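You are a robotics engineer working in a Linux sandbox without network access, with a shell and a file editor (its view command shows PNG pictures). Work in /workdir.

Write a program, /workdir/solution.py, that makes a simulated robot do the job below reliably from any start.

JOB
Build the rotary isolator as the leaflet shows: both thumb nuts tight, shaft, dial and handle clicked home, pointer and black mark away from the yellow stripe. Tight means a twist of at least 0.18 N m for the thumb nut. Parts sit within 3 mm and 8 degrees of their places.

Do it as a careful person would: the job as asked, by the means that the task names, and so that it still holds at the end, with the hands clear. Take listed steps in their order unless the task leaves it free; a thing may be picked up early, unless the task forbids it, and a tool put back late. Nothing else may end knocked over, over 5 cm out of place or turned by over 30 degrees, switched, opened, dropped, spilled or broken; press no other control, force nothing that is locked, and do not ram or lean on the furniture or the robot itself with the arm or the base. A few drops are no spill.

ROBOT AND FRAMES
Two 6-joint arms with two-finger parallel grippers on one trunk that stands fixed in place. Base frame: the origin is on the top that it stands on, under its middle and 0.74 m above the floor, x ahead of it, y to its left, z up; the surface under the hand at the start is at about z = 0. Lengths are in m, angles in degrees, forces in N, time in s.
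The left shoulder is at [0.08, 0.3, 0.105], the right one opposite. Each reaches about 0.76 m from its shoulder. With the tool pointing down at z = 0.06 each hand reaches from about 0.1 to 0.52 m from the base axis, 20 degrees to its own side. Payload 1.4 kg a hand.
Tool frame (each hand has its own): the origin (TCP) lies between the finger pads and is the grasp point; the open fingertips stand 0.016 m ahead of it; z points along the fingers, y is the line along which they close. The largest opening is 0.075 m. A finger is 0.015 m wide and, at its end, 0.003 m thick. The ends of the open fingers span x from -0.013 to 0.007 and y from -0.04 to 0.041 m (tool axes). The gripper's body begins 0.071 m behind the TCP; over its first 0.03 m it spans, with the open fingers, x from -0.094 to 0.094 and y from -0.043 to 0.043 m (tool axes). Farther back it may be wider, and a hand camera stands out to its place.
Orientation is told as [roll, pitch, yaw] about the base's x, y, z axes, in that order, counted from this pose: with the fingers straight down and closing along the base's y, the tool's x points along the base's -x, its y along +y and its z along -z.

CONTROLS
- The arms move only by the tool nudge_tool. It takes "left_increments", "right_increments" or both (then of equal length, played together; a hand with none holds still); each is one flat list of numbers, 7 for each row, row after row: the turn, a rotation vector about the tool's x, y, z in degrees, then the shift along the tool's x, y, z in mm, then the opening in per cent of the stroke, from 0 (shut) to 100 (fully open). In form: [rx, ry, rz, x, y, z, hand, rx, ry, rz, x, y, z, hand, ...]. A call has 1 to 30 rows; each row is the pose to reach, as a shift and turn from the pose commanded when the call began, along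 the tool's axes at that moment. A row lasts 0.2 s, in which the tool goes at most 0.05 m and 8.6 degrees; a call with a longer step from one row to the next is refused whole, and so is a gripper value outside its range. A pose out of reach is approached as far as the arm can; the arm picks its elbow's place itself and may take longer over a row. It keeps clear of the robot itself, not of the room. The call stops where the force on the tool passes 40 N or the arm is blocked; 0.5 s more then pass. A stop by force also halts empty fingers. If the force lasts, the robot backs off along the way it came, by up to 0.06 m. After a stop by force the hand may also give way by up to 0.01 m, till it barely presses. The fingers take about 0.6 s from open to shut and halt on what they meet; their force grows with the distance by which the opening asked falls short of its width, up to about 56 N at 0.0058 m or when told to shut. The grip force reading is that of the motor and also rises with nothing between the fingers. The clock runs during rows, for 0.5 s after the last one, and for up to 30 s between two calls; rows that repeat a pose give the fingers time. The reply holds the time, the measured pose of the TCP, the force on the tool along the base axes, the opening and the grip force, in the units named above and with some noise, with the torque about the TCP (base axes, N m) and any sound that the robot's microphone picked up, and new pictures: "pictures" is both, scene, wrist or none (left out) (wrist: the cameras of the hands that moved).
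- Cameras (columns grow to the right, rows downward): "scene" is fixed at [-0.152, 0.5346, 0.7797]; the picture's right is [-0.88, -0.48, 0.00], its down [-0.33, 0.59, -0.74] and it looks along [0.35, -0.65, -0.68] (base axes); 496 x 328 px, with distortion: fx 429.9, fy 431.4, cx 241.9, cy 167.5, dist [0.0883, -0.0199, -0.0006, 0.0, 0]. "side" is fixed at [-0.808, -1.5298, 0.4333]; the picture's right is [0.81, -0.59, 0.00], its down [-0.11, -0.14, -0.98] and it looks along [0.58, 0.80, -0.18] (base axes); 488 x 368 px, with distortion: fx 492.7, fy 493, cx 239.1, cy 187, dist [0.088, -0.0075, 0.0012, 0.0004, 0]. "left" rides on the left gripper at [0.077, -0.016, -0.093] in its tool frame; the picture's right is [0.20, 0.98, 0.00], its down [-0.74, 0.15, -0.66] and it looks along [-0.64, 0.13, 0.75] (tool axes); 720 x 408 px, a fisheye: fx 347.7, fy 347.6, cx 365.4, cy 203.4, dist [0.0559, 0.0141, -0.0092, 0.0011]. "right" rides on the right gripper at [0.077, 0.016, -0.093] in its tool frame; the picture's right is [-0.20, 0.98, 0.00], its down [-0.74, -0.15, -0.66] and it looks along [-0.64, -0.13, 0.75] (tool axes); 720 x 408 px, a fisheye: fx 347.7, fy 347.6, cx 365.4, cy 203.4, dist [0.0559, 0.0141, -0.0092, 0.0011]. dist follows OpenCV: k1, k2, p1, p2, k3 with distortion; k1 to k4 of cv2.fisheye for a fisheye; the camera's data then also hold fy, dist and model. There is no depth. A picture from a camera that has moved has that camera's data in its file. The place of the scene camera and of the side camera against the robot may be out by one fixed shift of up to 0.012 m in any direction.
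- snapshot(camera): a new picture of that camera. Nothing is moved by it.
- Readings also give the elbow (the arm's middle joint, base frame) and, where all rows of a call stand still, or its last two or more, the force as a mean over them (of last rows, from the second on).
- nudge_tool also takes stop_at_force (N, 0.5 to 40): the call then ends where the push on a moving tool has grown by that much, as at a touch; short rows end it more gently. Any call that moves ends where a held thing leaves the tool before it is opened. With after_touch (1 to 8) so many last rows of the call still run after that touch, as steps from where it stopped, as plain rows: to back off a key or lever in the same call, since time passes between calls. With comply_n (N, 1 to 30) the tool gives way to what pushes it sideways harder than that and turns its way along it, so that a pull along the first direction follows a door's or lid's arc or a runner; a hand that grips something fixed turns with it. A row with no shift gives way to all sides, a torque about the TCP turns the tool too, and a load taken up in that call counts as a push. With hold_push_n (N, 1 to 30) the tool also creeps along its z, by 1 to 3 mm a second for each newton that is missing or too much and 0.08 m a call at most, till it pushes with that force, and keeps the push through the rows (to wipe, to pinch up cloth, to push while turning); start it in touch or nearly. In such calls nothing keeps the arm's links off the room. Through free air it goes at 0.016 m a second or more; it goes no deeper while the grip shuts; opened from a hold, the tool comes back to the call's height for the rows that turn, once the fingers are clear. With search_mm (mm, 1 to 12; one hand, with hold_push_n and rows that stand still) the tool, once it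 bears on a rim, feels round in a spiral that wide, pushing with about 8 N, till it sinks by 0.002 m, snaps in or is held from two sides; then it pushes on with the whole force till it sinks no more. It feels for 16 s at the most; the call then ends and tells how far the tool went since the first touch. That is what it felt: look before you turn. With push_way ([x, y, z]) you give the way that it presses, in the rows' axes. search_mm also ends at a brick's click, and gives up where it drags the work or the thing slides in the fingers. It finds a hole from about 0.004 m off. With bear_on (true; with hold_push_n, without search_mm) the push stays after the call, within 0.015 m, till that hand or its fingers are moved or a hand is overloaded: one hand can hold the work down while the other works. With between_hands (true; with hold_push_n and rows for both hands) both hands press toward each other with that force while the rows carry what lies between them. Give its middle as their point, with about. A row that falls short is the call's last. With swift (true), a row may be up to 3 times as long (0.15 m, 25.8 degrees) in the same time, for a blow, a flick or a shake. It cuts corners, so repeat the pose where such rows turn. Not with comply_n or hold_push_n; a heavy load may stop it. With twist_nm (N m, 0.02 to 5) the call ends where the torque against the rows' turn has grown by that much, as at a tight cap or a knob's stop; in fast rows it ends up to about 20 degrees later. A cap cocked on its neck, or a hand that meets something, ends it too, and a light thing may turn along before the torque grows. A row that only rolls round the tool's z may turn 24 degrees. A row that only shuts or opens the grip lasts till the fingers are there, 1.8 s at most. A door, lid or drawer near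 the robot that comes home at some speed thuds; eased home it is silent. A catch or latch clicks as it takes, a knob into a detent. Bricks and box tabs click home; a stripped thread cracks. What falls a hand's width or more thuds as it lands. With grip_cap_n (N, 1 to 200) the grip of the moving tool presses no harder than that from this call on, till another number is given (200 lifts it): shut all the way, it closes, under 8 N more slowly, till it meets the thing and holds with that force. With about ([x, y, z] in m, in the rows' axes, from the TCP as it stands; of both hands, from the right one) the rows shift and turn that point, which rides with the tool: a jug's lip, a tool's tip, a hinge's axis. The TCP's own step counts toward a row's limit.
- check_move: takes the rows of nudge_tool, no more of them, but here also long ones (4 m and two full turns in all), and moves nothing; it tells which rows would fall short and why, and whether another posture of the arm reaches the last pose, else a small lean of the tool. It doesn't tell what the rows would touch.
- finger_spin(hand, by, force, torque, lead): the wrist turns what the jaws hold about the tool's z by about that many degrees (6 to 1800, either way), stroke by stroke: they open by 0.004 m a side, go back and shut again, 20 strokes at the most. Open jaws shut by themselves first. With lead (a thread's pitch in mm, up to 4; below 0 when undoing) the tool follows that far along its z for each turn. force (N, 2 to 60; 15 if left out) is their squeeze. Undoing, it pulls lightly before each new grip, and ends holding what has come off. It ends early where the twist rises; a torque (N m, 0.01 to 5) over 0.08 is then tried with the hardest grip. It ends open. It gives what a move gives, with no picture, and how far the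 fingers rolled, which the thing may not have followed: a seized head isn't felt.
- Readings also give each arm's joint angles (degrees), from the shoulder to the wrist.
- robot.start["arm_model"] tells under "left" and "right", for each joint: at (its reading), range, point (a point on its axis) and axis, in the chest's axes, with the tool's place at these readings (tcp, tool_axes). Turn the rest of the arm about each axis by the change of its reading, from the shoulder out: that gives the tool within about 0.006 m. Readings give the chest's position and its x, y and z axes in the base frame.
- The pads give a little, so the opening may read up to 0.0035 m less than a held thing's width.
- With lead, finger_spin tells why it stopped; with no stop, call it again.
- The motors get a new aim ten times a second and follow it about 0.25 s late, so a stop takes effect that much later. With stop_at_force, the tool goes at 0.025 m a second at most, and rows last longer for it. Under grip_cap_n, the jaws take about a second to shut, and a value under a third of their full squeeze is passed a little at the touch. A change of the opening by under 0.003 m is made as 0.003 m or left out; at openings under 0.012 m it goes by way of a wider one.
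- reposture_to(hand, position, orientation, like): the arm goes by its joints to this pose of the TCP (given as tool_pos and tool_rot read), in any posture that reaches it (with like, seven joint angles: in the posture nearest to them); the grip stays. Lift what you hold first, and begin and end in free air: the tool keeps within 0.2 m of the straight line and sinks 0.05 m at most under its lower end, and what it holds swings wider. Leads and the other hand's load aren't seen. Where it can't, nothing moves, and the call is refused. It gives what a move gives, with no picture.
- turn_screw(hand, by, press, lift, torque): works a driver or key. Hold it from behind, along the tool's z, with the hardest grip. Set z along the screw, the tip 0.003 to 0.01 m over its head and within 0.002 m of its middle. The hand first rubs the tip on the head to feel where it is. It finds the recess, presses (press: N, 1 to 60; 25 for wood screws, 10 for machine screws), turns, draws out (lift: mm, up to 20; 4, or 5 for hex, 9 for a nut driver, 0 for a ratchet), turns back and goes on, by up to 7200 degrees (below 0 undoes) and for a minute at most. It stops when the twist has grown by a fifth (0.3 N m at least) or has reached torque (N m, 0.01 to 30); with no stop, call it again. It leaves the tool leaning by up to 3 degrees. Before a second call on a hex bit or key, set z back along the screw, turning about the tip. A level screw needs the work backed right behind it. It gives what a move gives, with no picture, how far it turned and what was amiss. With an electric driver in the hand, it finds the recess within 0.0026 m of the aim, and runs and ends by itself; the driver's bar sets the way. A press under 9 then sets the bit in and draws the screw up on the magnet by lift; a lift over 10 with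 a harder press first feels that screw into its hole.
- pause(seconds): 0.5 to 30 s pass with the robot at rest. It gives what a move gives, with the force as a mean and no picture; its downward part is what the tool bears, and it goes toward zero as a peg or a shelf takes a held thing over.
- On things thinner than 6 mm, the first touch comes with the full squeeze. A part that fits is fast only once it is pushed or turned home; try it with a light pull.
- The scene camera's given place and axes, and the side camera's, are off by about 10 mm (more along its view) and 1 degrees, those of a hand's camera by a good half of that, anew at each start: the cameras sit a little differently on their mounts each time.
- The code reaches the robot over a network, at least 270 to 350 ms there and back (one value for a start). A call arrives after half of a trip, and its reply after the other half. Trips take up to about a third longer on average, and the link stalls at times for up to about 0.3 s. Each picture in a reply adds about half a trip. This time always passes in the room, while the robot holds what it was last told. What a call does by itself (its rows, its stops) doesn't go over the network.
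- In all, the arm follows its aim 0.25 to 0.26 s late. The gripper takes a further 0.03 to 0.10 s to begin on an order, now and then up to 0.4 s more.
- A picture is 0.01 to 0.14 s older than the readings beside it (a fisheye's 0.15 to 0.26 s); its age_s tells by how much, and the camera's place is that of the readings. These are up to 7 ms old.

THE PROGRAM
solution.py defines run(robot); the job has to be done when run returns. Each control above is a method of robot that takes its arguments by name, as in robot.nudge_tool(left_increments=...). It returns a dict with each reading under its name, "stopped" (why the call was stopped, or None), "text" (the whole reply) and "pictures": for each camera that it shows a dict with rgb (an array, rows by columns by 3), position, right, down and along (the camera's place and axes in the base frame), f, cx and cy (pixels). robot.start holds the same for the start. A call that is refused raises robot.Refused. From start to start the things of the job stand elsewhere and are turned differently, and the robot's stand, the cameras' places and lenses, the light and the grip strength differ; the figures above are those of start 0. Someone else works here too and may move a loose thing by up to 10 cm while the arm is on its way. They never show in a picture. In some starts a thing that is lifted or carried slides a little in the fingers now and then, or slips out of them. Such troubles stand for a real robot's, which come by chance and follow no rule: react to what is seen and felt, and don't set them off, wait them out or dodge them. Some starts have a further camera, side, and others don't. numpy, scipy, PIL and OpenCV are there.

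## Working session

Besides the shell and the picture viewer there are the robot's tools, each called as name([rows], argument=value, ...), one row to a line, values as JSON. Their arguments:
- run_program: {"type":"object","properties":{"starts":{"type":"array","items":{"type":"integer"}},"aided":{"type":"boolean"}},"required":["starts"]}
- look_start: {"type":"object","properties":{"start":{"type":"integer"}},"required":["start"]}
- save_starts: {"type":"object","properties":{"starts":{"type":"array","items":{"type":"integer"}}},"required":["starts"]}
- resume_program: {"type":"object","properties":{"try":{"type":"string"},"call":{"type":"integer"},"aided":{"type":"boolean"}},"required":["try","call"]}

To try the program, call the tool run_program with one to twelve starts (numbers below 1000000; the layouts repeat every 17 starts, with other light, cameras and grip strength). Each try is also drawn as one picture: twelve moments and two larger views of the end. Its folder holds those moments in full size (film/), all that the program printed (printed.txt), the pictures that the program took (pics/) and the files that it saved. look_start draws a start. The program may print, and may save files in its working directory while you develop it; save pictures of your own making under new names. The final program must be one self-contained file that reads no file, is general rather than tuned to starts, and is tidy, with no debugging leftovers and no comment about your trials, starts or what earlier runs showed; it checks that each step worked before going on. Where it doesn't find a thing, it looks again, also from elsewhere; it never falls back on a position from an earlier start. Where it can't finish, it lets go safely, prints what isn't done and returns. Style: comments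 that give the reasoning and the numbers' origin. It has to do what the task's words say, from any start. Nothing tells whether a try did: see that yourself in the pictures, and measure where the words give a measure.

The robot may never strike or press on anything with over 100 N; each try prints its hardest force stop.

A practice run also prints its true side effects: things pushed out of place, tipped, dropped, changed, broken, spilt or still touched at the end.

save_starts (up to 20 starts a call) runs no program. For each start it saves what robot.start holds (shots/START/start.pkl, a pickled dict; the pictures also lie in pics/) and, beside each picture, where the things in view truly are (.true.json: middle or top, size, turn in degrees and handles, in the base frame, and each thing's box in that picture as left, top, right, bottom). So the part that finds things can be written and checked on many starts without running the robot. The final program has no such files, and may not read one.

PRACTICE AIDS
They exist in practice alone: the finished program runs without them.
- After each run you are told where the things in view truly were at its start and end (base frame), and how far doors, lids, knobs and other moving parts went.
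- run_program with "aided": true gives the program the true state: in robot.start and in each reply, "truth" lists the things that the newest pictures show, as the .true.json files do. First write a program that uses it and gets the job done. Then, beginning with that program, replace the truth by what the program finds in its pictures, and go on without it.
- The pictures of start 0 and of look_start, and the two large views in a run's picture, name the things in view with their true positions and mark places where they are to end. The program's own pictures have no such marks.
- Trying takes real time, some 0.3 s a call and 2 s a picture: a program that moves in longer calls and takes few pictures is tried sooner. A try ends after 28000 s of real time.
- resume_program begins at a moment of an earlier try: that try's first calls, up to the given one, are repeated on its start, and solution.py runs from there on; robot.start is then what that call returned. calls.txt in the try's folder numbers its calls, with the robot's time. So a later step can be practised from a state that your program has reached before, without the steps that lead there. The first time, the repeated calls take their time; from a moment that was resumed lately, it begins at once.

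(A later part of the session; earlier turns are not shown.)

View /workdir/v/m0.png

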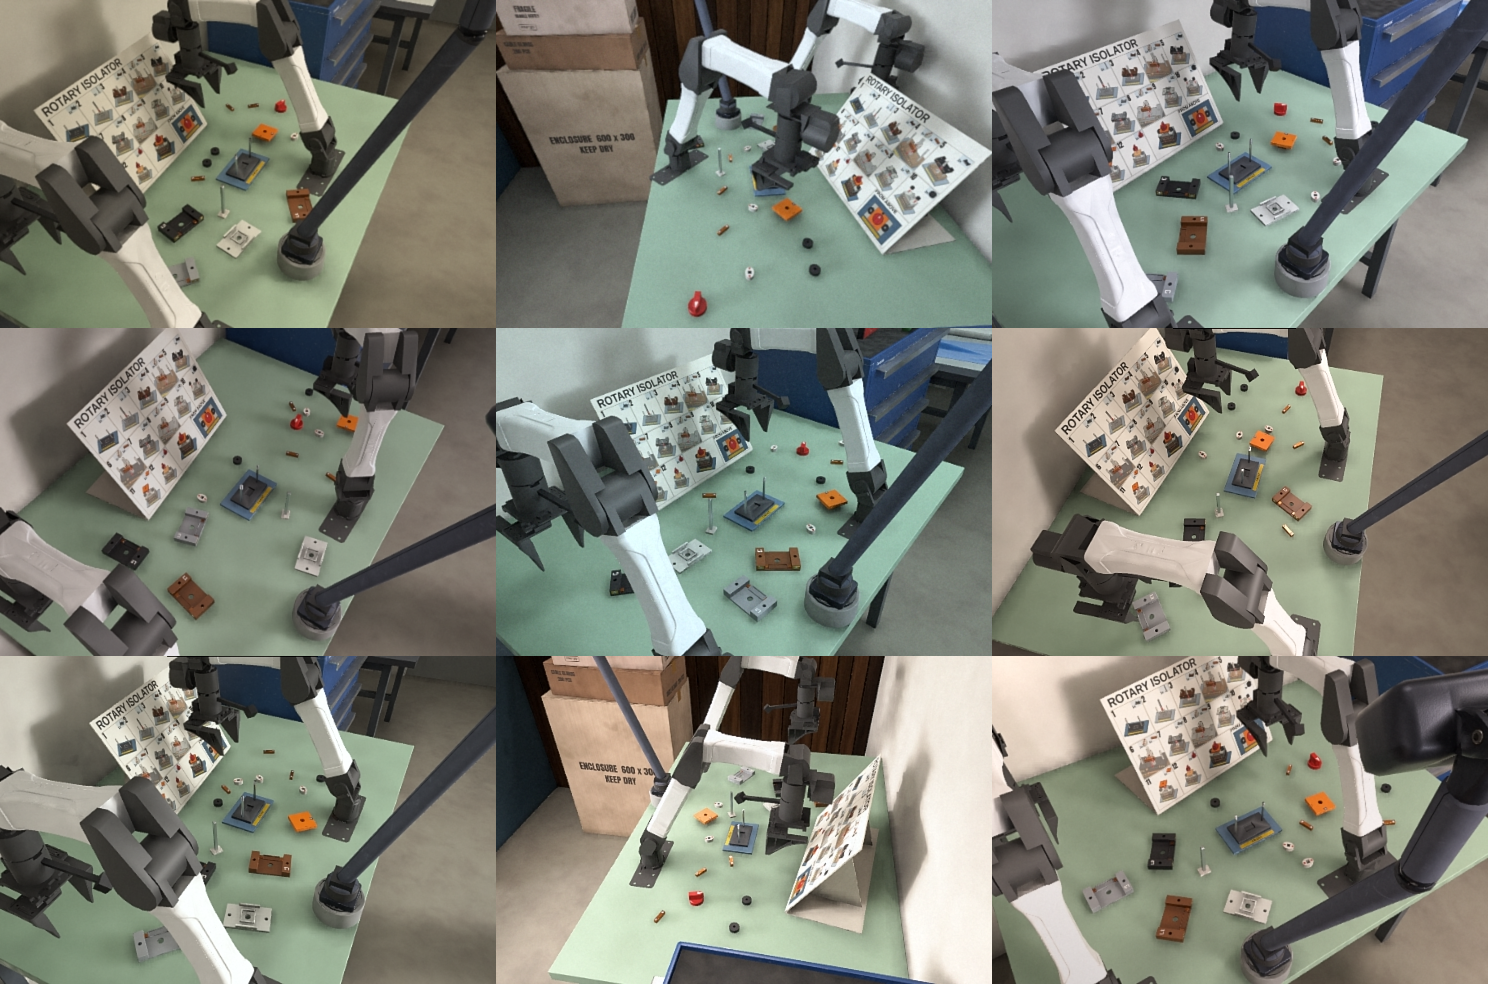

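View /workdir/v/m1.png

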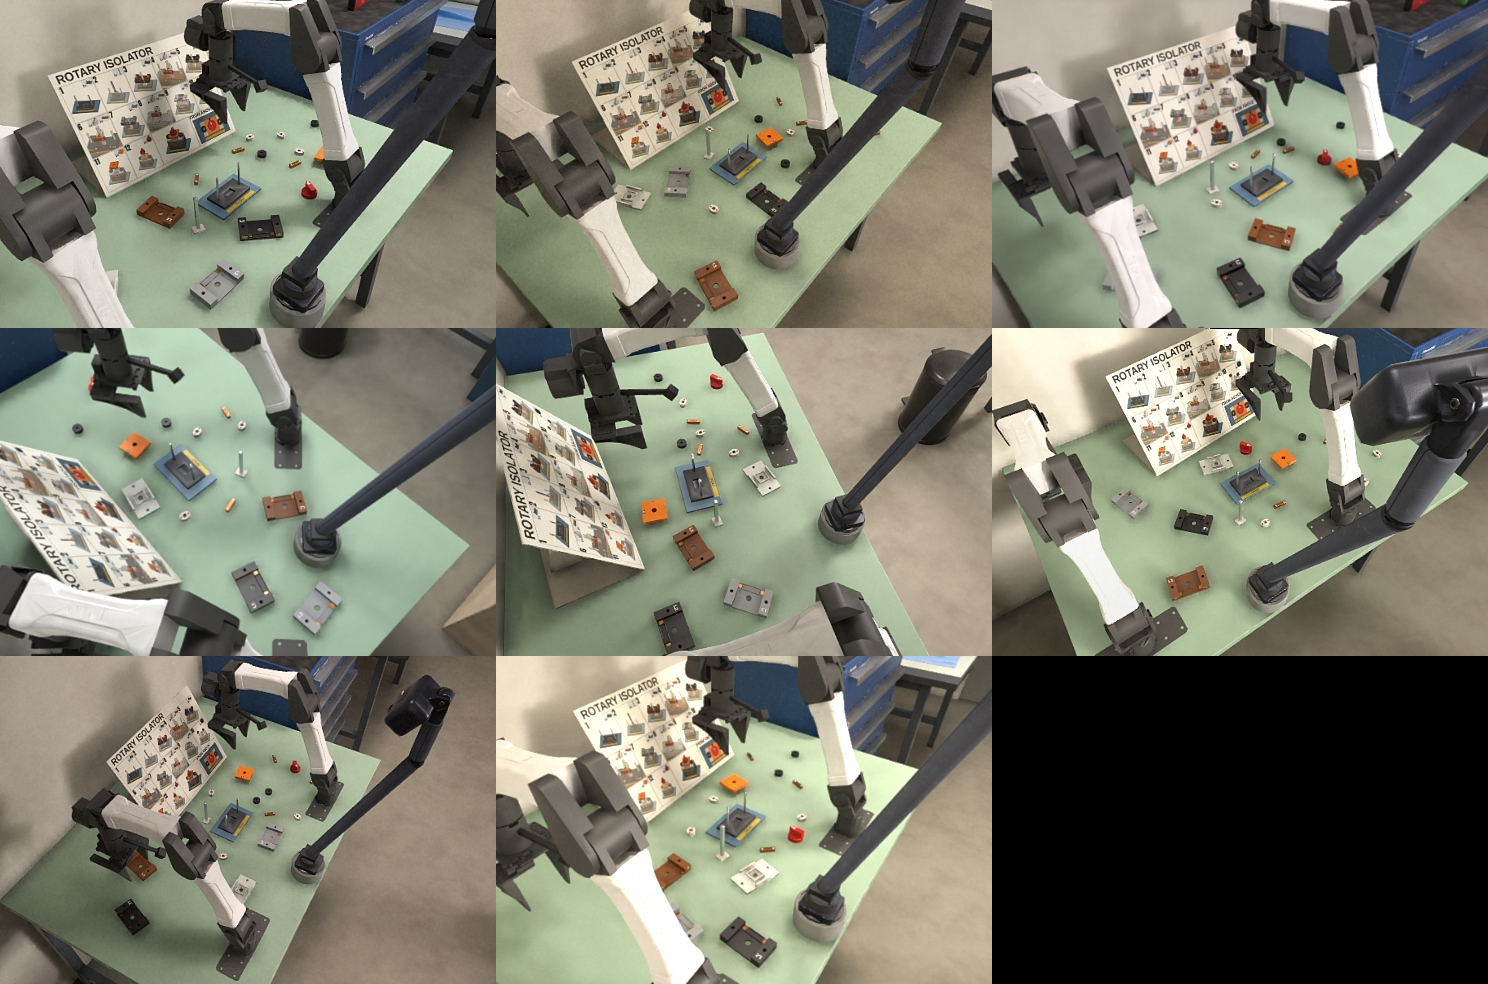

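```bash
cd /workdir; python3 -c "
import json,glob
for i in range(17):
    seen={}
    for f in glob.glob(f'/workdir/shots/{i}/pics/*.true.json'):
        for x in json.load(open(f))['things']:
            if x['name'] in ('isolator base',) or 'leaf' in x['name'] or x['name'] not in ('contact deck','contact bridge','switch cam','end plate','square shaft','thumb nut','dial plate','switch handle'):
                seen[x['name']]={k:v for k,v in x.items() if k not in('box','name')}
    print(i,seen)
"
python3 -c "
import pickle
for i in range(17):
    s=pickle.load(open(f'/workdir/shots/{i}/start.pkl','rb'))
    p=s['pictures']
    print(i,s['left_tool_pos'],s['right_tool_pos'],s['right_tool_rot'],s['chest position'],list(p), p['right']['f'],p['right']['cx'],p['right']['cy'],p['right']['dist'],p['right']['rgb'].shape,p['scene']['position'])
"
```

```text
0 {'isolator base': {'centre': [0.245, -0.2, 0.042], 'size': [0.14, 0.09, 0.083], 'yaw': -90.0, 'tilt': 0, 'foot_top_z': [0.0, 0.083]}}
1 {'isolator base': {'centre': [0.315, -0.18, 0.042], 'size': [0.14, 0.09, 0.083], 'yaw': -45.0, 'tilt': 0, 'foot_top_z': [0.0, 0.083]}}
2 {'isolator base': {'centre': [0.295, -0.15, 0.042], 'size': [0.14, 0.09, 0.083], 'yaw': -90.0, 'tilt': 0, 'foot_top_z': [0.0, 0.083]}}
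3 {'isolator base': {'centre': [0.295, -0.2, 0.042], 'size': [0.14, 0.09, 0.083], 'yaw': -90.0, 'tilt': 0, 'foot_top_z': [0.0, 0.083]}}
4 {'leaflet': {'centre': [0.578, -0.18, 0.133], 'size': [0.42, 0.193, 0.265], 'yaw': -90.0, 'tilt': 0, 'foot_top_z': [0.0, 0.265]}}
5 {'isolator base': {'centre': [0.295, -0.15, 0.042], 'size': [0.14, 0.09, 0.083], 'yaw': -90.0, 'tilt': 0, 'foot_top_z': [0.0, 0.083]}}
6 {'leaflet': {'centre': [0.567, -0.254, 0.133], 'size': [0.42, 0.193, 0.265], 'yaw': -86.0, 'tilt': 0, 'foot_top_z': [0.0, 0.265]}}
7 {'leaflet': {'centre': [0.585, -0.227, 0.133], 'size': [0.42, 0.193, 0.265], 'yaw': -99.0, 'tilt': 0, 'foot_top_z': [0.0, 0.265]}}
8 {'isolator base': {'centre': [0.295, -0.15, 0.042], 'size': [0.14, 0.09, 0.083], 'yaw': -90.0, 'tilt': 0, 'foot_top_z': [0.0, 0.083]}}
9 {'isolator base': {'centre': [0.295, -0.15, 0.042], 'size': [0.14, 0.09, 0.083], 'yaw': -90.0, 'tilt': 0, 'foot_top_z': [0.0, 0.083]}}
10 {'leaflet': {'centre': [0.532, -0.154, 0.133], 'size': [0.42, 0.193, 0.265], 'yaw': -93.0, 'tilt': 0, 'foot_top_z': [0.0, 0.265]}}
11 {'leaflet': {'centre': [0.561, -0.16, 0.133], 'size': [0.42, 0.193, 0.265], 'yaw': -90.0, 'tilt': 0, 'foot_top_z': [0.0, 0.265]}}
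12 {'isolator base': {'centre': [0.315, -0.18, 0.042], 'size': [0.14, 0.09, 0.083], 'yaw': -45.0, 'tilt': 0, 'foot_top_z': [0.0, 0.083]}}
13 {'isolator base': {'centre': [0.295, -0.2, 0.042], 'size': [0.14, 0.09, 0.083], 'yaw': -90.0, 'tilt': 0, 'foot_top_z': [0.0, 0.083]}}
14 {'isolator base': {'centre': [0.295, -0.15, 0.042], 'size': [0.14, 0.09, 0.083], 'yaw': -90.0, 'tilt': 0, 'foot_top_z': [0.0, 0.083]}}
15 {'leaflet': {'centre': [0.562, -0.101, 0.133], 'size': [0.42, 0.193, 0.265], 'yaw': -91.0, 'tilt': 0, 'foot_top_z': [0.0, 0.265]}}
16 {'leaflet': {'centre': [0.58, -0.213, 0.133], 'size': [0.42, 0.193, 0.265], 'yaw': -89.0, 'tilt': 0, 'foot_top_z': [0.0, 0.265]}}
0 [0.3994, 0.2968, 0.1322] [0.3997, -0.2969, 0.1309] [0.5, -0.4, -0.5] [-0.0001, 0.0, 0.1051] ['scene', 'right', 'left', 'side'] 347.7 365.4 203.4 [ 0.0559  0.0141 -0.0092  0.0011] (408, 720, 3) [-0.152   0.5346  0.7797]
1 [0.3891, 0.2183, 0.1303] [0.3991, -0.2972, 0.1306] [0.3, -0.4, -0.4] [0.0, 0.0001, 0.105] ['scene', 'right', 'left', 'side'] 347.7 365.4 203.4 [ 0.0559  0.0141 -0.0092  0.0011] (408, 720, 3) [ 0.7452 -0.8326  0.651 ]
2 [0.3998, 0.2964, 0.1307] [0.3996, -0.2976, 0.1305] [0.1, -0.4, -0.6] [0.0, -0.0001, 0.1052] ['scene', 'right', 'left', 'side'] 347.7 365.4 203.4 [ 0.0559  0.0141 -0.0092  0.0011] (408, 720, 3) [-0.269   0.4775  0.6747]
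3 [0.3969, 0.2972, 0.1311] [0.1766, -0.5295, 0.1308] [0.2, 0.6, -0.6] [-0.0001, -0.0002, 0.105] ['scene', 'right', 'left', 'side'] 347.7 365.4 203.4 [ 0.0559  0.0141 -0.0092  0.0011] (408, 720, 3) [-0.0442  0.3903  0.9204]
4 [0.3992, 0.2964, 0.1307] [0.3997, -0.2966, 0.1309] [0.5, -0.5, -0.4] [-0.0001, 0.0, 0.105] ['scene', 'right', 'left', 'side'] 347.7 365.4 203.4 [ 0.0559  0.0141 -0.0092  0.0011] (408, 720, 3) [-0.199   0.5378  0.667 ]
5 [0.3997, 0.2968, 0.1313] [0.4, -0.2973, 0.131] [0.3, -0.6, -0.3] [-0.0001, 0.0001, 0.105] ['scene', 'right', 'left', 'side'] 347.7 365.4 203.4 [ 0.0559  0.0141 -0.0092  0.0011] (408, 720, 3) [0.1392 0.5031 0.9239]
6 [0.3999, 0.2963, 0.1189] [0.3997, -0.2967, 0.131] [0.4, -0.6, -0.5] [0.0002, 0.0, 0.105] ['scene', 'right', 'left', 'side'] 347.7 365.4 203.4 [ 0.0559  0.0141 -0.0092  0.0011] (408, 720, 3) [-0.0421  0.5507  0.7198]
7 [0.4, 0.2965, 0.1293] [0.3998, -0.2966, 0.131] [0.5, -0.5, -0.4] [0.0002, 0.0001, 0.1051] ['scene', 'right', 'left', 'side'] 347.7 365.4 203.4 [ 0.0559  0.0141 -0.0092  0.0011] (408, 720, 3) [ 0.4796 -1.1556  0.8891]
8 [0.3993, 0.2966, 0.1301] [0.3995, -0.2972, 0.1306] [0.3, -0.4, -0.5] [-0.0001, 0.0001, 0.1051] ['scene', 'right', 'left', 'side'] 347.7 365.4 203.4 [ 0.0559  0.0141 -0.0092  0.0011] (408, 720, 3) [-0.2493  0.2333  0.8641]
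9 [0.397, 0.2967, 0.1317] [0.3999, -0.2969, 0.1306] [0.5, -0.5, -0.5] [0.0002, -0.0, 0.1049] ['scene', 'right', 'left', 'side'] 347.7 365.4 203.4 [ 0.0559  0.0141 -0.0092  0.0011] (408, 720, 3) [-0.2528  0.4441  0.6991]
10 [0.3996, 0.2963, 0.1305] [0.3994, -0.2969, 0.1306] [0.3, -0.4, -0.5] [0.0, 0.0, 0.105] ['scene', 'right', 'left', 'side'] 347.7 365.4 203.4 [ 0.0559  0.0141 -0.0092  0.0011] (408, 720, 3) [-0.2727  0.4501  0.8028]
11 [0.3998, 0.2964, 0.1304] [0.3995, -0.2967, 0.1305] [0.4, -0.4, -0.6] [0.0, -0.0001, 0.1051] ['scene', 'right', 'left', 'side'] 347.7 365.4 203.4 [ 0.0559  0.0141 -0.0092  0.0011] (408, 720, 3) [-0.2798  0.4574  0.7177]
12 [0.3891, 0.2185, 0.1216] [0.3994, -0.2969, 0.1307] [0.5, -0.5, 0.6] [-0.0001, 0.0, 0.105] ['scene', 'right', 'left', 'side'] 347.7 365.4 203.4 [ 0.0559  0.0141 -0.0092  0.0011] (408, 720, 3) [0.1301 0.3539 0.9032]
13 [0.3995, 0.2966, 0.1239] [0.3992, -0.2968, 0.1308] [0.5, -0.4, -0.5] [0.0001, 0.0, 0.1052] ['scene', 'right', 'left', 'side'] 347.7 365.4 203.4 [ 0.0559  0.0141 -0.0092  0.0011] (408, 720, 3) [0.3743 0.3983 0.8973]
14 [0.3996, 0.2961, 0.1144] [0.3997, -0.2966, 0.1308] [0.4, -0.5, -0.4] [0.0002, 0.0, 0.105] ['scene', 'right', 'left', 'side'] 347.7 365.4 203.4 [ 0.0559  0.0141 -0.0092  0.0011] (408, 720, 3) [-0.2537  0.2528  0.884 ]
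15 [0.3993, 0.2968, 0.1303] [0.3996, -0.2965, 0.1304] [0.5, -0.4, -0.4] [0.0002, 0.0001, 0.1049] ['scene', 'right', 'left', 'side'] 347.7 365.4 203.4 [ 0.0559  0.0141 -0.0092  0.0011] (408, 720, 3) [-0.1486  0.7331  1.1736]
16 [0.3998, 0.2964, 0.1122] [0.3991, -0.2966, 0.1311] [0.4, -0.4, -0.5] [-0.0003, 0.0, 0.105] ['scene', 'right', 'left', 'side'] 347.7 365.4 203.4 [ 0.0559  0.0141 -0.0092  0.0011] (408, 720, 3) [-0.155   0.5476  0.7138]
```

```bash
cd /workdir; cat > solution.py <<'EOF'
import os, sys, time, pickle, json
import numpy as np
from scipy.spatial.transform import Rotation as Rot
import cv2
R0 = np.diag([-1., 1., -1.])
def rpy(r): return Rot.from_euler('xyz', r, degrees=True).as_matrix() @ R0
def pose(rep, h): return np.array(rep[h+'_tool_pos']), rpy(rep[h+'_tool_rot'])

def run(robot):
    print(os.getcwd(), os.listdir('.'), os.path.exists('/workdir/shots'), os.cpu_count(), sys.version)
    print([a for a in dir(robot) if not a.startswith('_')])
    st = robot.start
    print(st.get('truth'))
    cmd = {h: pose(st, h) for h in ('left', 'right')}
    def go(h, p, R, op=100, pictures=None):
        p0, Ra = cmd[h]
        d = Ra.T @ (np.array(p) - p0) * 1000
        rv = Rot.from_matrix(Ra.T @ R).as_rotvec(degrees=True)
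        n = int(max(np.linalg.norm(d) / 35, np.linalg.norm(rv) / 7)) + 1
        rows = []
        for i in range(1, n + 1):
            rows += list(rv * i / n) + list(d * i / n) + [op]
        rows += rows[-7:] * 2
        kw = {h + '_increments': [float(x) for x in rows]}
        if pictures: kw['pictures'] = pictures
        t = time.time()
        r = robot.nudge_tool(**kw)
        cmd[h] = (np.array(p), R)
        print('cmd', np.round(p, 4), 'real', round(time.time() - t, 2)); print(r['text']); print(list(r.keys()))
        return r
    go('right', [0.33, -0.30, 0.25], rpy([0, 0, 0]))
    for z, x in ((0.22, 0.47), (0.15, 0.44), (0.08, 0.40)):
        for y in ((-0.34, -0.23, -0.12, -0.02) if z != 0.15 else (-0.02, -0.12, -0.23, -0.34)):
            go('right', [x, y, z+0.02], rpy([0, -30, 0]), pictures='wrist')
EOF
```

```text
(no output)
```

run_program(starts=[4], aided=true)

```text
start 4: the program ran to its end; ended at 26 s after 13 calls; force stops 0; side effects: is shaft is still touched; picture: runs/002_start4/film.png
truly, at the start (base frame, m): contact deck middle [0.149, -0.038, 0.008], turned -141.0 degrees; contact bridge middle [0.121, -0.393, 0.005], turned -1.0 degrees; switch cam middle [0.43, -0.431, 0.006], turned -167.0 degrees; contact deck middle [0.344, 0.195, 0.008], turned -132.0 degrees; contact bridge middle [0.242, -0.48, 0.005], turned 31.0 degrees; switch cam middle [0.28, -0.589, 0.006], turned 100.0 degrees; contact deck middle [0.131, 0.085, 0.008], turned -8.0 degrees; contact bridge middle [0.424, -0.125, 0.005], turned 38.0 degrees; switch cam middle [0.145, -0.171, 0.006], turned 62.0 degrees; end plate middle [0.313, 0.072, 0.007], turned 85.0 degrees; square shaft middle [0.33, -0.025, 0.047], turned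 -71.0 degrees; thumb nut middle [0.413, -0.288, 0.007], turned 68.0 degrees; thumb nut middle [0.229, -0.365, 0.007], turned 178.0 degrees; dial plate middle [0.157, -0.291, 0.012], turned -117.0 degrees; switch handle middle [0.354, -0.474, 0.015], turned -157.0 degrees; leaflet middle [0.578, -0.18, 0.133], turned -90.0 degrees
truly, at the end (base frame, m): contact deck middle [0.149, -0.038, 0.008], turned -141.0 degrees; contact bridge middle [0.121, -0.393, 0.005], turned -1.0 degrees; switch cam middle [0.43, -0.431, 0.006], turned -167.0 degrees; contact deck middle [0.344, 0.195, 0.008], turned -132.0 degrees; contact bridge middle [0.242, -0.48, 0.005], turned 31.0 degrees; switch cam middle [0.28, -0.589, 0.006], turned 100.0 degrees; contact deck middle [0.131, 0.085, 0.008], turned -8.0 degrees; contact bridge middle [0.424, -0.125, 0.005], turned 38.0 degrees; switch cam middle [0.145, -0.171, 0.006], turned 62.0 degrees; end plate middle [0.313, 0.072, 0.007], turned 85.0 degrees; square shaft middle [0.328, -0.019, 0.048], turned -71.0 degrees; thumb nut middle [0.413, -0.288, 0.007], turned 68.0 degrees; thumb nut middle [0.229, -0.365, 0.007], turned 178.0 degrees; dial plate middle [0.157, -0.291, 0.012], turned -117.0 degrees; switch handle middle [0.354, -0.474, 0.015], turned -157.0 degrees; leaflet middle [0.578, -0.18, 0.133], turned -90.0 degrees
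 -0.7, 0.2]
left_mean force: [0.25, 0.02, 0.19]
left_moment: [0.01, -0.03, -0.02]
left_width: 0.0751
left_grip_force: 0.1
left_joint angles: [0.2, 24.8, 0.0, 73.0, 81.8, 89.4, 0.7]
left_elbow: [0.1911, 0.2989, 0.345]
right_tool_pos: [0.4567, -0.1499, 0.0175]
right_tool_rot: [-1.0, -31.6, 0.7]
right_contact_force: [-2.9, -3.2, 1.4]
right_mean force: [-2.91, -2.89, 2.84]
right_moment: [-0.1, -0.04, 0.05]
right_width: 0.0751
right_grip_force: 0.0
right_joint angles: [23.7, 20.7, 0.0, 107.7, 22.4, 102.8, 20.0]
right_elbow: [0.1641, -0.2541, 0.3522]
right joints allow a turn about the tool's z of: [100.0, -140.0]
chest position: [-0.0001, 0.0, 0.105]
chest axes: [[1.0, 0.0, 0.0], [0.0, 1.0, 0.0], [0.0, 0.0, 1.0]]
['stopped', 'text', 'clock', 'left_tool_pos', 'left_tool_rot', 'left_contact_force', 'left_mean force', 'left_moment', 'left_width', 'left_grip_force', 'left_joint angles', 'left_elbow', 'right_tool_pos', 'right_tool_rot', 'right_contact_force', 'right_mean force', 'right_moment', 'right_width', 'right_grip_force', 'right_joint angles', 'right_elbow', "right joints allow a turn about the tool's z of", 'chest position', 'chest axes', 'truth', 'pictures']
cmd [ 0.4  -0.02  0.1 ] real 3.25
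clock: 25.9
left_tool_pos: [0.3993, 0.2963, 0.1307]
left_tool_rot: [-0.6, -0.4, 0.4]
left_contact_force: [0.4, 0.3, 0.1]
left_mean force: [0.05, 0.09, 0.03]
left_moment: [-0.01, -0.03, -0.02]
left_width: 0.0751
left_grip_force: 0.1
left_joint angles: [0.2, 24.8, 0.0, 73.0, 81.8, 89.4, 0.7]
left_elbow: [0.1911, 0.2989, 0.345]
right_tool_pos: [0.4565, -0.0491, 0.0186]
right_tool_rot: [-0.8, -31.9, 0.7]
right_contact_force: [-3.0, -4.0, 3.8]
right_mean force: [-2.46, -3.62, 3.69]
right_moment: [-0.13, -0.02, 0.07]
right_width: 0.0751
right_grip_force: 0.0
right_joint angles: [36.2, 31.2, 0.0, 91.5, 30.9, 108.5, 31.3]
right_elbow: [0.186, -0.2079, 0.331]
right joints allow a turn about the tool's z of: [80.0, -150.0]
chest position: [-0.0001, 0.0, 0.105]
chest axes: [[1.0, 0.0, 0.0001], [0.0, 1.0, 0.0], [-0.0001, 0.0, 1.0]]
['stopped', 'text', 'clock', 'left_tool_pos', 'left_tool_rot', 'left_contact_force', 'left_mean force', 'left_moment', 'left_width', 'left_grip_force', 'left_joint angles', 'left_elbow', 'right_tool_pos', 'right_tool_rot', 'right_contact_force', 'right_mean force', 'right_moment', 'right_width', 'right_grip_force', 'right_joint angles', 'right_elbow', "right joints allow a turn about the tool's z of", 'chest position', 'chest axes', 'truth', 'pictures']
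```

```bash
cd /workdir; ls runs/002_start4 runs/002_start4/pics | head -60; head -c 600 runs/002_start4/printed.txt; echo; grep -E "^cmd|right_tool|stopped:|right_joint|short|reach" runs/002_start4/printed.txt | cut -c1-200 | grep -v "^\["; cat runs/002_start4/calls.txt | cut -c1-200
```

```text
runs/002_start4:
calls.txt
film
film.png
pics
printed.txt
solution.py

runs/002_start4/pics:
000_left.json
000_left.png
000_right.json
000_right.png
000_scene.json
000_scene.png
000_side.json
000_side.png
002_right.json
002_right.png
003_right.json
003_right.png
005_right.json
005_right.png
006_right.json
006_right.png
007_right.json
007_right.png
009_right.json
009_right.png
010_right.json
010_right.png
011_right.json
011_right.png
013_right.json
013_right.png
014_right.json
014_right.png
015_right.json
015_right.png
017_right.json
017_right.png
/workdir/runs/002_start4 ['.link', 'solution.py', 'printed.txt', 'pics'] True 2 3.13.15 (main, Aug  5 2026, 12:25:43) [GCC 15.3.0]
['Refused', 'start']
[{'name': 'contact deck', 'centre': [0.149, -0.038, 0.008], 'size': [0.094, 0.056, 0.016], 'yaw': -141.0, 'tilt': 0, 'foot_top_z': [0.0, 0.016]}, {'name': 'contact bridge', 'centre': [0.121, -0.393, 0.005], 'size': [0.036, 0.009, 0.01], 'yaw': -1.0, 'tilt': 0, 'foot_top_z': [0.0, 0.01]}, {'name': 'switch cam', 'centre': [0.43, -0.431, 0.006], 'size': [0.019, 0.026, 0.011], 'yaw': -167.0, 'tilt': 0, 'foot_top_z': [0.0, 0.011]}, {'name': 'contact
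cmd [ 0.33 -0.3   0.25] real 0.71
right_tool_pos: [0.3821, -0.2965, 0.1602]
right_tool_rot: [0.5, -0.5, -0.4]
right_joint angles: [0.3, 21.5, 0.0, 70.8, 87.2, 89.5, 0.6]
right hand out of reach, approached as far as the arm can: row 2 (row 2: joint 4 at its end (1 is at the shoulder); short by 0.032 m and 0.0 degrees)
cmd [ 0.47 -0.34  0.24] real 2.57
right_tool_pos: [0.516, -0.3416, 0.1531]
right_tool_rot: [0.2, -30.1, -0.8]
right_joint angles: [-5.8, 23.7, 0.0, 71.7, 54.6, 87.3, -4.3]
cmd [ 0.47 -0.23  0.24] real 2.27
right_tool_pos: [0.5209, -0.2286, 0.1546]
right_tool_rot: [0.9, -30.9, 0.1]
right_joint angles: [9.5, 25.1, 0.0, 69.7, 54.5, 94.0, 8.1]
cmd [ 0.47 -0.12  0.24] real 2.44
right_tool_pos: [0.5217, -0.1176, 0.1572]
right_tool_rot: [1.1, -30.9, -0.1]
right_joint angles: [23.4, 35.1, 0.0, 53.5, 62.3, 100.8, 20.4]
cmd [ 0.47 -0.02  0.24] real 1.87
right_tool_pos: [0.5238, -0.0433, 0.1571]
right_tool_rot: [1.5, -31.1, -0.1]
right_joint angles: [31.3, 54.0, 0.0, 19.4, 78.6, 104.3, 27.3]
right hand out of reach, approached as far as the arm can: row 3 (row 3: the arm can't take that pose from this posture; short by 0.028 m and 0.0 degrees)
cmd [ 0.44 -0.02  0.17] real 2.06
right_tool_pos: [0.49, -0.0456, 0.0813]
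right_tool_rot: [0.2, -29.5, 0.3]
right_joint angles: [33.3, 36.8, 0.0, 67.4, 50.3, 105.3, 29.4]
cmd [ 0.44 -0.12  0.17] real 2.27
right_tool_pos: [0.491, -0.1494, 0.083]
right_tool_rot: [0.0, -30.0, -0.7]
right_joint angles: [21.4, 24.5, 0.0, 86.3, 41.1, 100.9, 19.4]
cmd [ 0.44 -0.23  0.17] real 2.39
right_tool_pos: [0.4902, -0.258, 0.0806]
right_tool_rot: [0.2, -29.8, -0.8]
right_joint angles: [6.2, 18.4, 0.0, 95.5, 36.5, 93.3, 6.1]
cmd [ 0.44 -0.34  0.17] real 2.2
right_tool_pos: [0.4898, -0.367, 0.0835]
right_tool_rot: [0.1, -30.7, -0.8]
right_joint angles: [-9.9, 18.2, 0.0, 95.4, 36.1, 85.2, -7.8]
cmd [ 0.4  -0.34  0.1 ] real 2.79
right_tool_pos: [0.4442, -0.3644, 0.0164]
right_tool_rot: [0.5, -28.9, -1.0]
right_joint angles: [-10.8, 14.7, 0.0, 115.5, 21.3, 84.8, -8.6]
cmd [ 0.4  -0.23  0.1 ] real 2.7
right_tool_pos: [0.4548, -0.2682, 0.0166]
right_tool_rot: [-3.3, -31.2, 1.4]
right_joint angles: [6.6, 14.5, 0.0, 116.5, 18.1, 96.0, 4.5]
cmd [ 0.4  -0.12  0.1 ] real 2.49
right_tool_pos: [0.4567, -0.1499, 0.0175]
right_tool_rot: [-1.0, -31.6, 0.7]
right_joint angles: [23.7, 20.7, 0.0, 107.7, 22.4, 102.8, 20.0]
cmd [ 0.4  -0.02  0.1 ] real 3.25
right_tool_pos: [0.4565, -0.0491, 0.0186]
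right_tool_rot: [-0.8, -31.9, 0.7]
right_joint angles: [36.2, 31.2, 0.0, 91.5, 30.9, 108.5, 31.3]
1 1.1 s nudge_tool
2 3.3 s nudge_tool
3 5.5 s nudge_tool
4 7.7 s nudge_tool
5 9.3 s nudge_tool
6 11.3 s nudge_tool
7 13.3 s nudge_tool
8 15.4 s nudge_tool
9 17.6 s nudge_tool
10 19.6 s nudge_tool
11 21.8 s nudge_tool
12 24.0 s nudge_tool
13 25.9 s nudge_tool
```

```bash
cd /workdir; python3 -c "
import cv2, numpy as np
ims=[cv2.imread(f'runs/002_start4/pics/{i:03d}_right.png')[::-1,::-1] for i in (2,3,5,6,10,9)]
cv2.imwrite('v/a.png', np.vstack([np.hstack(ims[r*2:r*2+2]) for r in range(3)]))
"
```

```text
(no output)
```

View /workdir/v/a.png

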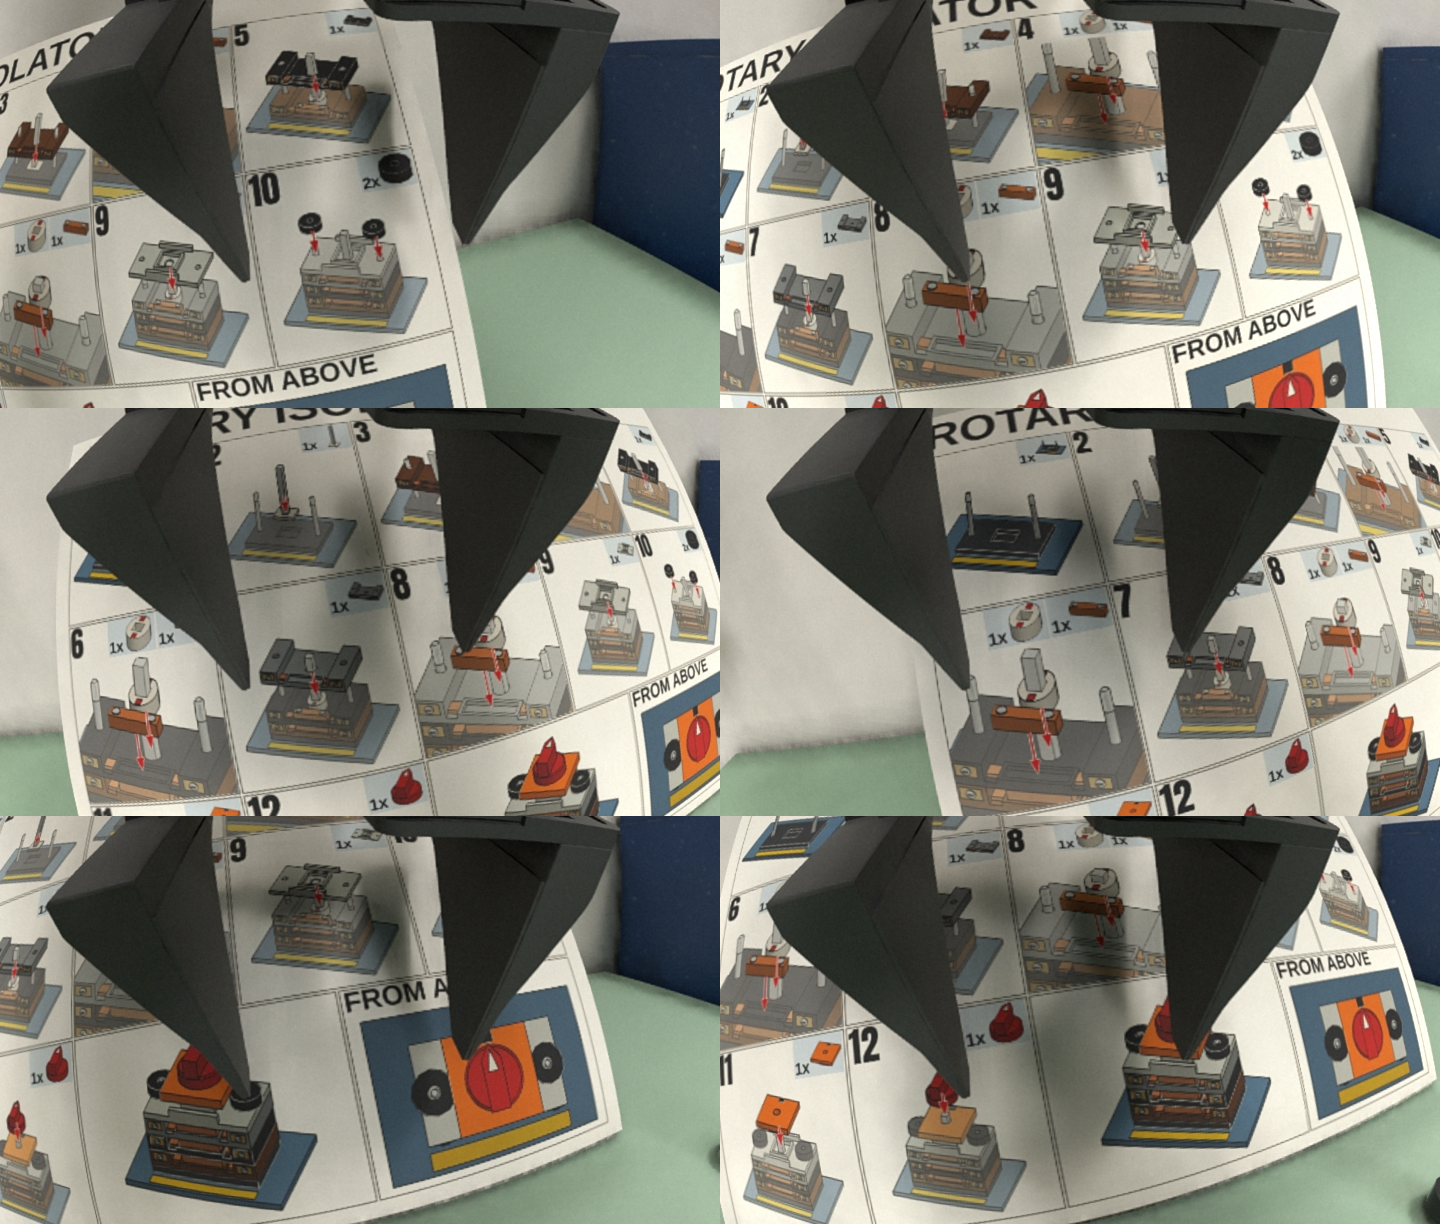

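```bash
mkdir -p /workdir/dev; cd /workdir/dev; cat > kin.py <<'EOF'
import numpy as np
from scipy.spatial.transform import Rotation as Rot
R0 = np.diag([-1., 1., -1.])
def rpy(r): return Rot.from_euler('xyz', r, degrees=True).as_matrix() @ R0
def skew(a): return np.array([[0, -a[2], a[1]], [a[2], 0, -a[0]], [-a[1], a[0], 0.]])
def expm(v):
    t = np.sqrt(v[0]*v[0]+v[1]*v[1]+v[2]*v[2])
    if t < 1e-12: return np.eye(3)
    K = skew(np.asarray(v) / t)
    return np.eye(3) + np.sin(t) * K + (1 - np.cos(t)) * K @ K
def logm(R): return Rot.from_matrix(R).as_rotvec()
def T(R, p):
    M = np.eye(4); M[:3, :3] = R; M[:3, 3] = p; return M
def inv(M): return T(M[:3, :3].T, -M[:3, :3].T @ M[:3, 3])
J6 = [0, 1, 3, 4, 5, 6]
class Kin:
    def __init__(s, start, h):
        m = start['arm_model'][h]; c = np.array(start['chest position'])
        s.at = np.radians(m['at'])[J6]; s.rng = np.radians(m['range'])[J6]
        s.pt = np.array(m['point'])[J6] + c; s.ax = np.array(m['axis'])[J6]
        s.ax /= np.linalg.norm(s.ax, axis=1)[:, None]
        U, _, V = np.linalg.svd(np.array(m['tool_axes']).T)
        s.M = T(U @ V, np.array(m['tcp']) + c)
    def fk(s, q, full=False):
        R = np.eye(3); p = np.zeros(3); P = []; A = []
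        for i in range(6):
            P.append(R @ s.pt[i] + p); A.append(R @ s.ax[i])
            Ri = expm(s.ax[i] * (q[i] - s.at[i]))
            p = p + R @ (s.pt[i] - Ri @ s.pt[i]); R = R @ Ri
        M = T(R, p) @ s.M
        return (M, np.array(P), np.array(A)) if full else M
    def jac(s, q):
        M, P, A = s.fk(q, True)
        return M, np.vstack([np.cross(A, M[:3, 3] - P).T, A.T])
    def ik(s, G, q=None, it=40):
        q = s.at.copy() if q is None else q.copy()
        for _ in range(it):
            M, J = s.jac(q)
            e = np.r_[G[:3, 3] - M[:3, 3], logm(G[:3, :3] @ M[:3, :3].T)]
            if np.abs(e).max() < 1e-4: return q, True
            W = np.array([1, 1, 1, .2, .2, .2]); J = J * W[:, None]
            dq = np.linalg.solve(J.T @ J + 1e-5 * np.eye(6), J.T @ (e * W))
            q += dq * min(1, 0.4 / np.abs(dq).max())
        return q, False
    def margin(s, q): return np.degrees(np.minimum(q - s.rng[:, 0], s.rng[:, 1] - q))
EOF
python3 - <<'EOF'
import pickle, numpy as np
from kin import *
s=pickle.load(open('/workdir/shots/4/start.pkl','rb'))
k=Kin(s,'right')
print(k.fk(np.radians([36.2, 31.2, 91.5, 30.9, 108.5, 31.3]))[:3,3], '0.4565, -0.0491, 0.0186')
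print(k.fk(np.radians([31.3, 54.0, 19.4, 78.6, 104.3, 27.3]))[:3,3], '0.5238, -0.0433, 0.1571')
for pitch,yaw in ((0,0),(0,90),(0,45),(-10,0),(-20,0)):
  print('pitch',pitch,'yaw',yaw)
  rs=np.arange(0.06,0.64,0.03)
  print('     ',' '.join('%4d'%(r*1000) for r in rs))
  for z in (0.005,0.05,0.1,0.12,0.14,0.16,0.18,0.2,0.25):
    out=[]
    for r in rs:
        q,ok=k.ik(T(rpy([0,pitch,yaw]),[0.06+r,-0.3,z]))
        m=k.margin(q)
        out.append('   .' if not ok else '%4d'%m.min())
    print('%.3f'%z,' '.join(out))
EOF
```

```text
[ 0.45579188 -0.04868277  0.01823899] 0.4565, -0.0491, 0.0186
[ 0.52344543 -0.04325582  0.15729937] 0.5238, -0.0433, 0.1571
pitch 0 yaw 0
        60   90  120  150  180  210  240  270  300  330  360  389  420  450  480  510  540  570  600  629
0.005   18   22   27   32   38   41   40   38   36   33   30   26   20   12    .    .    .    .    .    .
0.050   16   21   25   27   29   29   29   28   26   24   21   16   10    0    .    .    .    .    .    .
0.100    4    9   13   15   17   18   18   17   16   13   10    5   -2    .    .    .    .    .    .    .
0.120    0    5    8   11   12   13   13   13   11    9    5    0  -10    .    .    .    .    .    .    .
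0.140   -3    0    4    6    8    9    9    8    6    4    0   -5    .    .    .    .    .    .    .    .
0.160   -7   -3    0    2    3    4    4    3    2    0   -5  -13    .    .    .    .    .    .    .    .
0.180  -10   -7   -4   -2    0    0    0    0   -2   -6  -11    .    .    .    .    .    .    .    .    .
0.200  -14  -11   -8   -6   -5   -4   -4   -5   -8  -12  -20    .    .    .    .    .    .    .    .    .
0.250  -24  -21  -19  -17  -17  -17  -17  -20  -25    .    .    .    .    .    .    .    .    .    .    .
pitch 0 yaw 90
        60   90  120  150  180  210  240  270  300  330  360  389  420  450  480  510  540  570  600  629
0.005   15   17   21   25   30   36   38   37   36   35   34   31   27   22   16    3    .    .    .    .
0.050    9   15   20   24   27   28   29   29   29   27   25   22   18   13    5    .    .    .    .    .
0.100    0    4    8   12   14   16   18   18   17   16   14   11    7    1    .    .    .    .    .    .
0.120   -4    0    4    7   10   12   13   13   13   12   10    7    2   -4    .    .    .    .    .    .
0.140   -7   -3    0    3    5    7    8    9    8    7    5    2   -2  -13    .    .    .    .    .    .
0.160  -11   -7   -3    0    1    3    4    4    4    2    0   -3   -9    .    .    .    .    .    .    .
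0.180  -15  -11   -7   -5   -2   -1    0    0    0   -2   -4   -8  -18    .    .    .    .    .    .    .
0.200  -18  -15  -11   -9   -7   -5   -4   -4   -5   -7  -10  -16    .    .    .    .    .    .    .    .
0.250  -27  -25  -22  -20  -18  -17  -16  -17  -19  -22  -33    .    .    .    .    .    .    .    .    .
pitch 0 yaw 45
        60   90  120  150  180  210  240  270  300  330  360  389  420  450  480  510  540  570  600  629
0.005   17   20   25   30   36   41   40   39   37   34   31   27   22   16    3    .    .    .    .    .
0.050   14   19   24   27   28   29   29   29   27   25   22   18   13    5    .    .    .    .    .    .
0.100    3    8   11   14   16   17   18   17   16   14   11    7    1    .    .    .    .    .    .    .
0.120    0    3    7   10   12   13   13   13   12   10    7    2   -4    .    .    .    .    .    .    .
0.140   -4    0    3    5    7    8    9    8    7    5    2   -2  -13    .    .    .    .    .    .    .
0.160   -8   -4   -1    1    3    4    4    4    2    0   -3   -9    .    .    .    .    .    .    .    .
0.180  -11   -8   -5   -2   -1    0    0    0   -2   -4   -8  -18    .    .    .    .    .    .    .    .
0.200  -15  -12   -9   -7   -5   -4   -4   -5   -7  -10  -15    .    .    .    .    .    .    .    .    .
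0.250  -25  -22  -20  -18  -17  -16  -17  -19  -22  -33    .    .    .    .    .    .    .    .    .    .
pitch -10 yaw 0
        60   90  120  150  180  210  240  270  300  330  360  389  420  450  480  510  540  570  600  629
0.005   14   17   21   25   30   36   42   49   48   46   44   41   37   32   25   12    .    .    .    .
0.050   15   22   28   32   35   37   38   38   38   36   34   31   27   22   14    .    .    .    .    .
0.100    6   11   16   20   23   25   27   27   26   25   23   20   16   10    .    .    .    .    .    .
0.120    2    8   12   16   19   21   22   22   22   21   19   16   11    3    .    .    .    .    .    .
0.140    0    4    8   12   14   16   17   18   17   16   14   11    6   -5    .    .    .    .    .    .
0.160   -4    0    4    7   10   12   13   13   13   11    9    5    0    .    .    .    .    .    .    .
0.180   -7   -3    0    3    6    7    8    9    8    7    4    0  -10    .    .    .    .    .    .    .
0.200  -11   -7   -3    0    1    3    4    4    3    1   -1   -7    .    .    .    .    .    .    .    .
0.250  -20  -16  -13  -11   -9   -8   -7   -8  -10  -14    .    .    .    .    .    .    .    .    .    .
pitch -20 yaw 0
        60   90  120  150  180  210  240  270  300  330  360  389  420  450  480  510  540  570  600  629
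0.005   12   13   15   18   23   28   33   39   46   53   58   56   53   49   45   39   30    .    .    .
0.050   13   22   25   28   31   36   41   46   49   49   48   46   43   40   35   29   16    .    .    .
0.100    7   13   20   25   30   33   35   37   38   38   37   35   33   29   24   14    .    .    .    .
0.120    4   10   16   21   25   28   31   32   33   33   32   31   28   24   18    .    .    .    .    .
0.140    1    7   12   17   21   24   26   28   29   28   28   26   23   19   12    .    .    .    .    .
0.160   -1    4    9   13   17   20   22   23   24   24   23   21   18   13    3    .    .    .    .    .
0.180   -4    0    5    9   13   15   17   19   19   19   18   16   13    6    .    .    .    .    .    .
0.200   -7   -2    1    5    9   11   13   14   15   14   13   11    6   -3    .    .    .    .    .    .
0.250  -15  -11   -7   -4   -1    0    2    2    2    1   -1   -6    .    .    .    .    .    .    .    .
```

```bash
cd /workdir; python3 -c "
import cv2, numpy as np
def c(i,x,y,w=240,h=220,s=3):
    im=cv2.imread(f'runs/002_start4/pics/{i:03d}_right.png')[::-1,::-1]
    return cv2.resize(im[y:y+h,x:x+w],None,fx=s,fy=s,interpolation=cv2.INTER_CUBIC)
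cv2.imwrite('v/a.png', np.vstack([np.hstack([c(6,200,188),c(3,150,180)]),np.hstack([c(3,260,0),c(5,180,0)])]))
"
```

```text
(no output)
```

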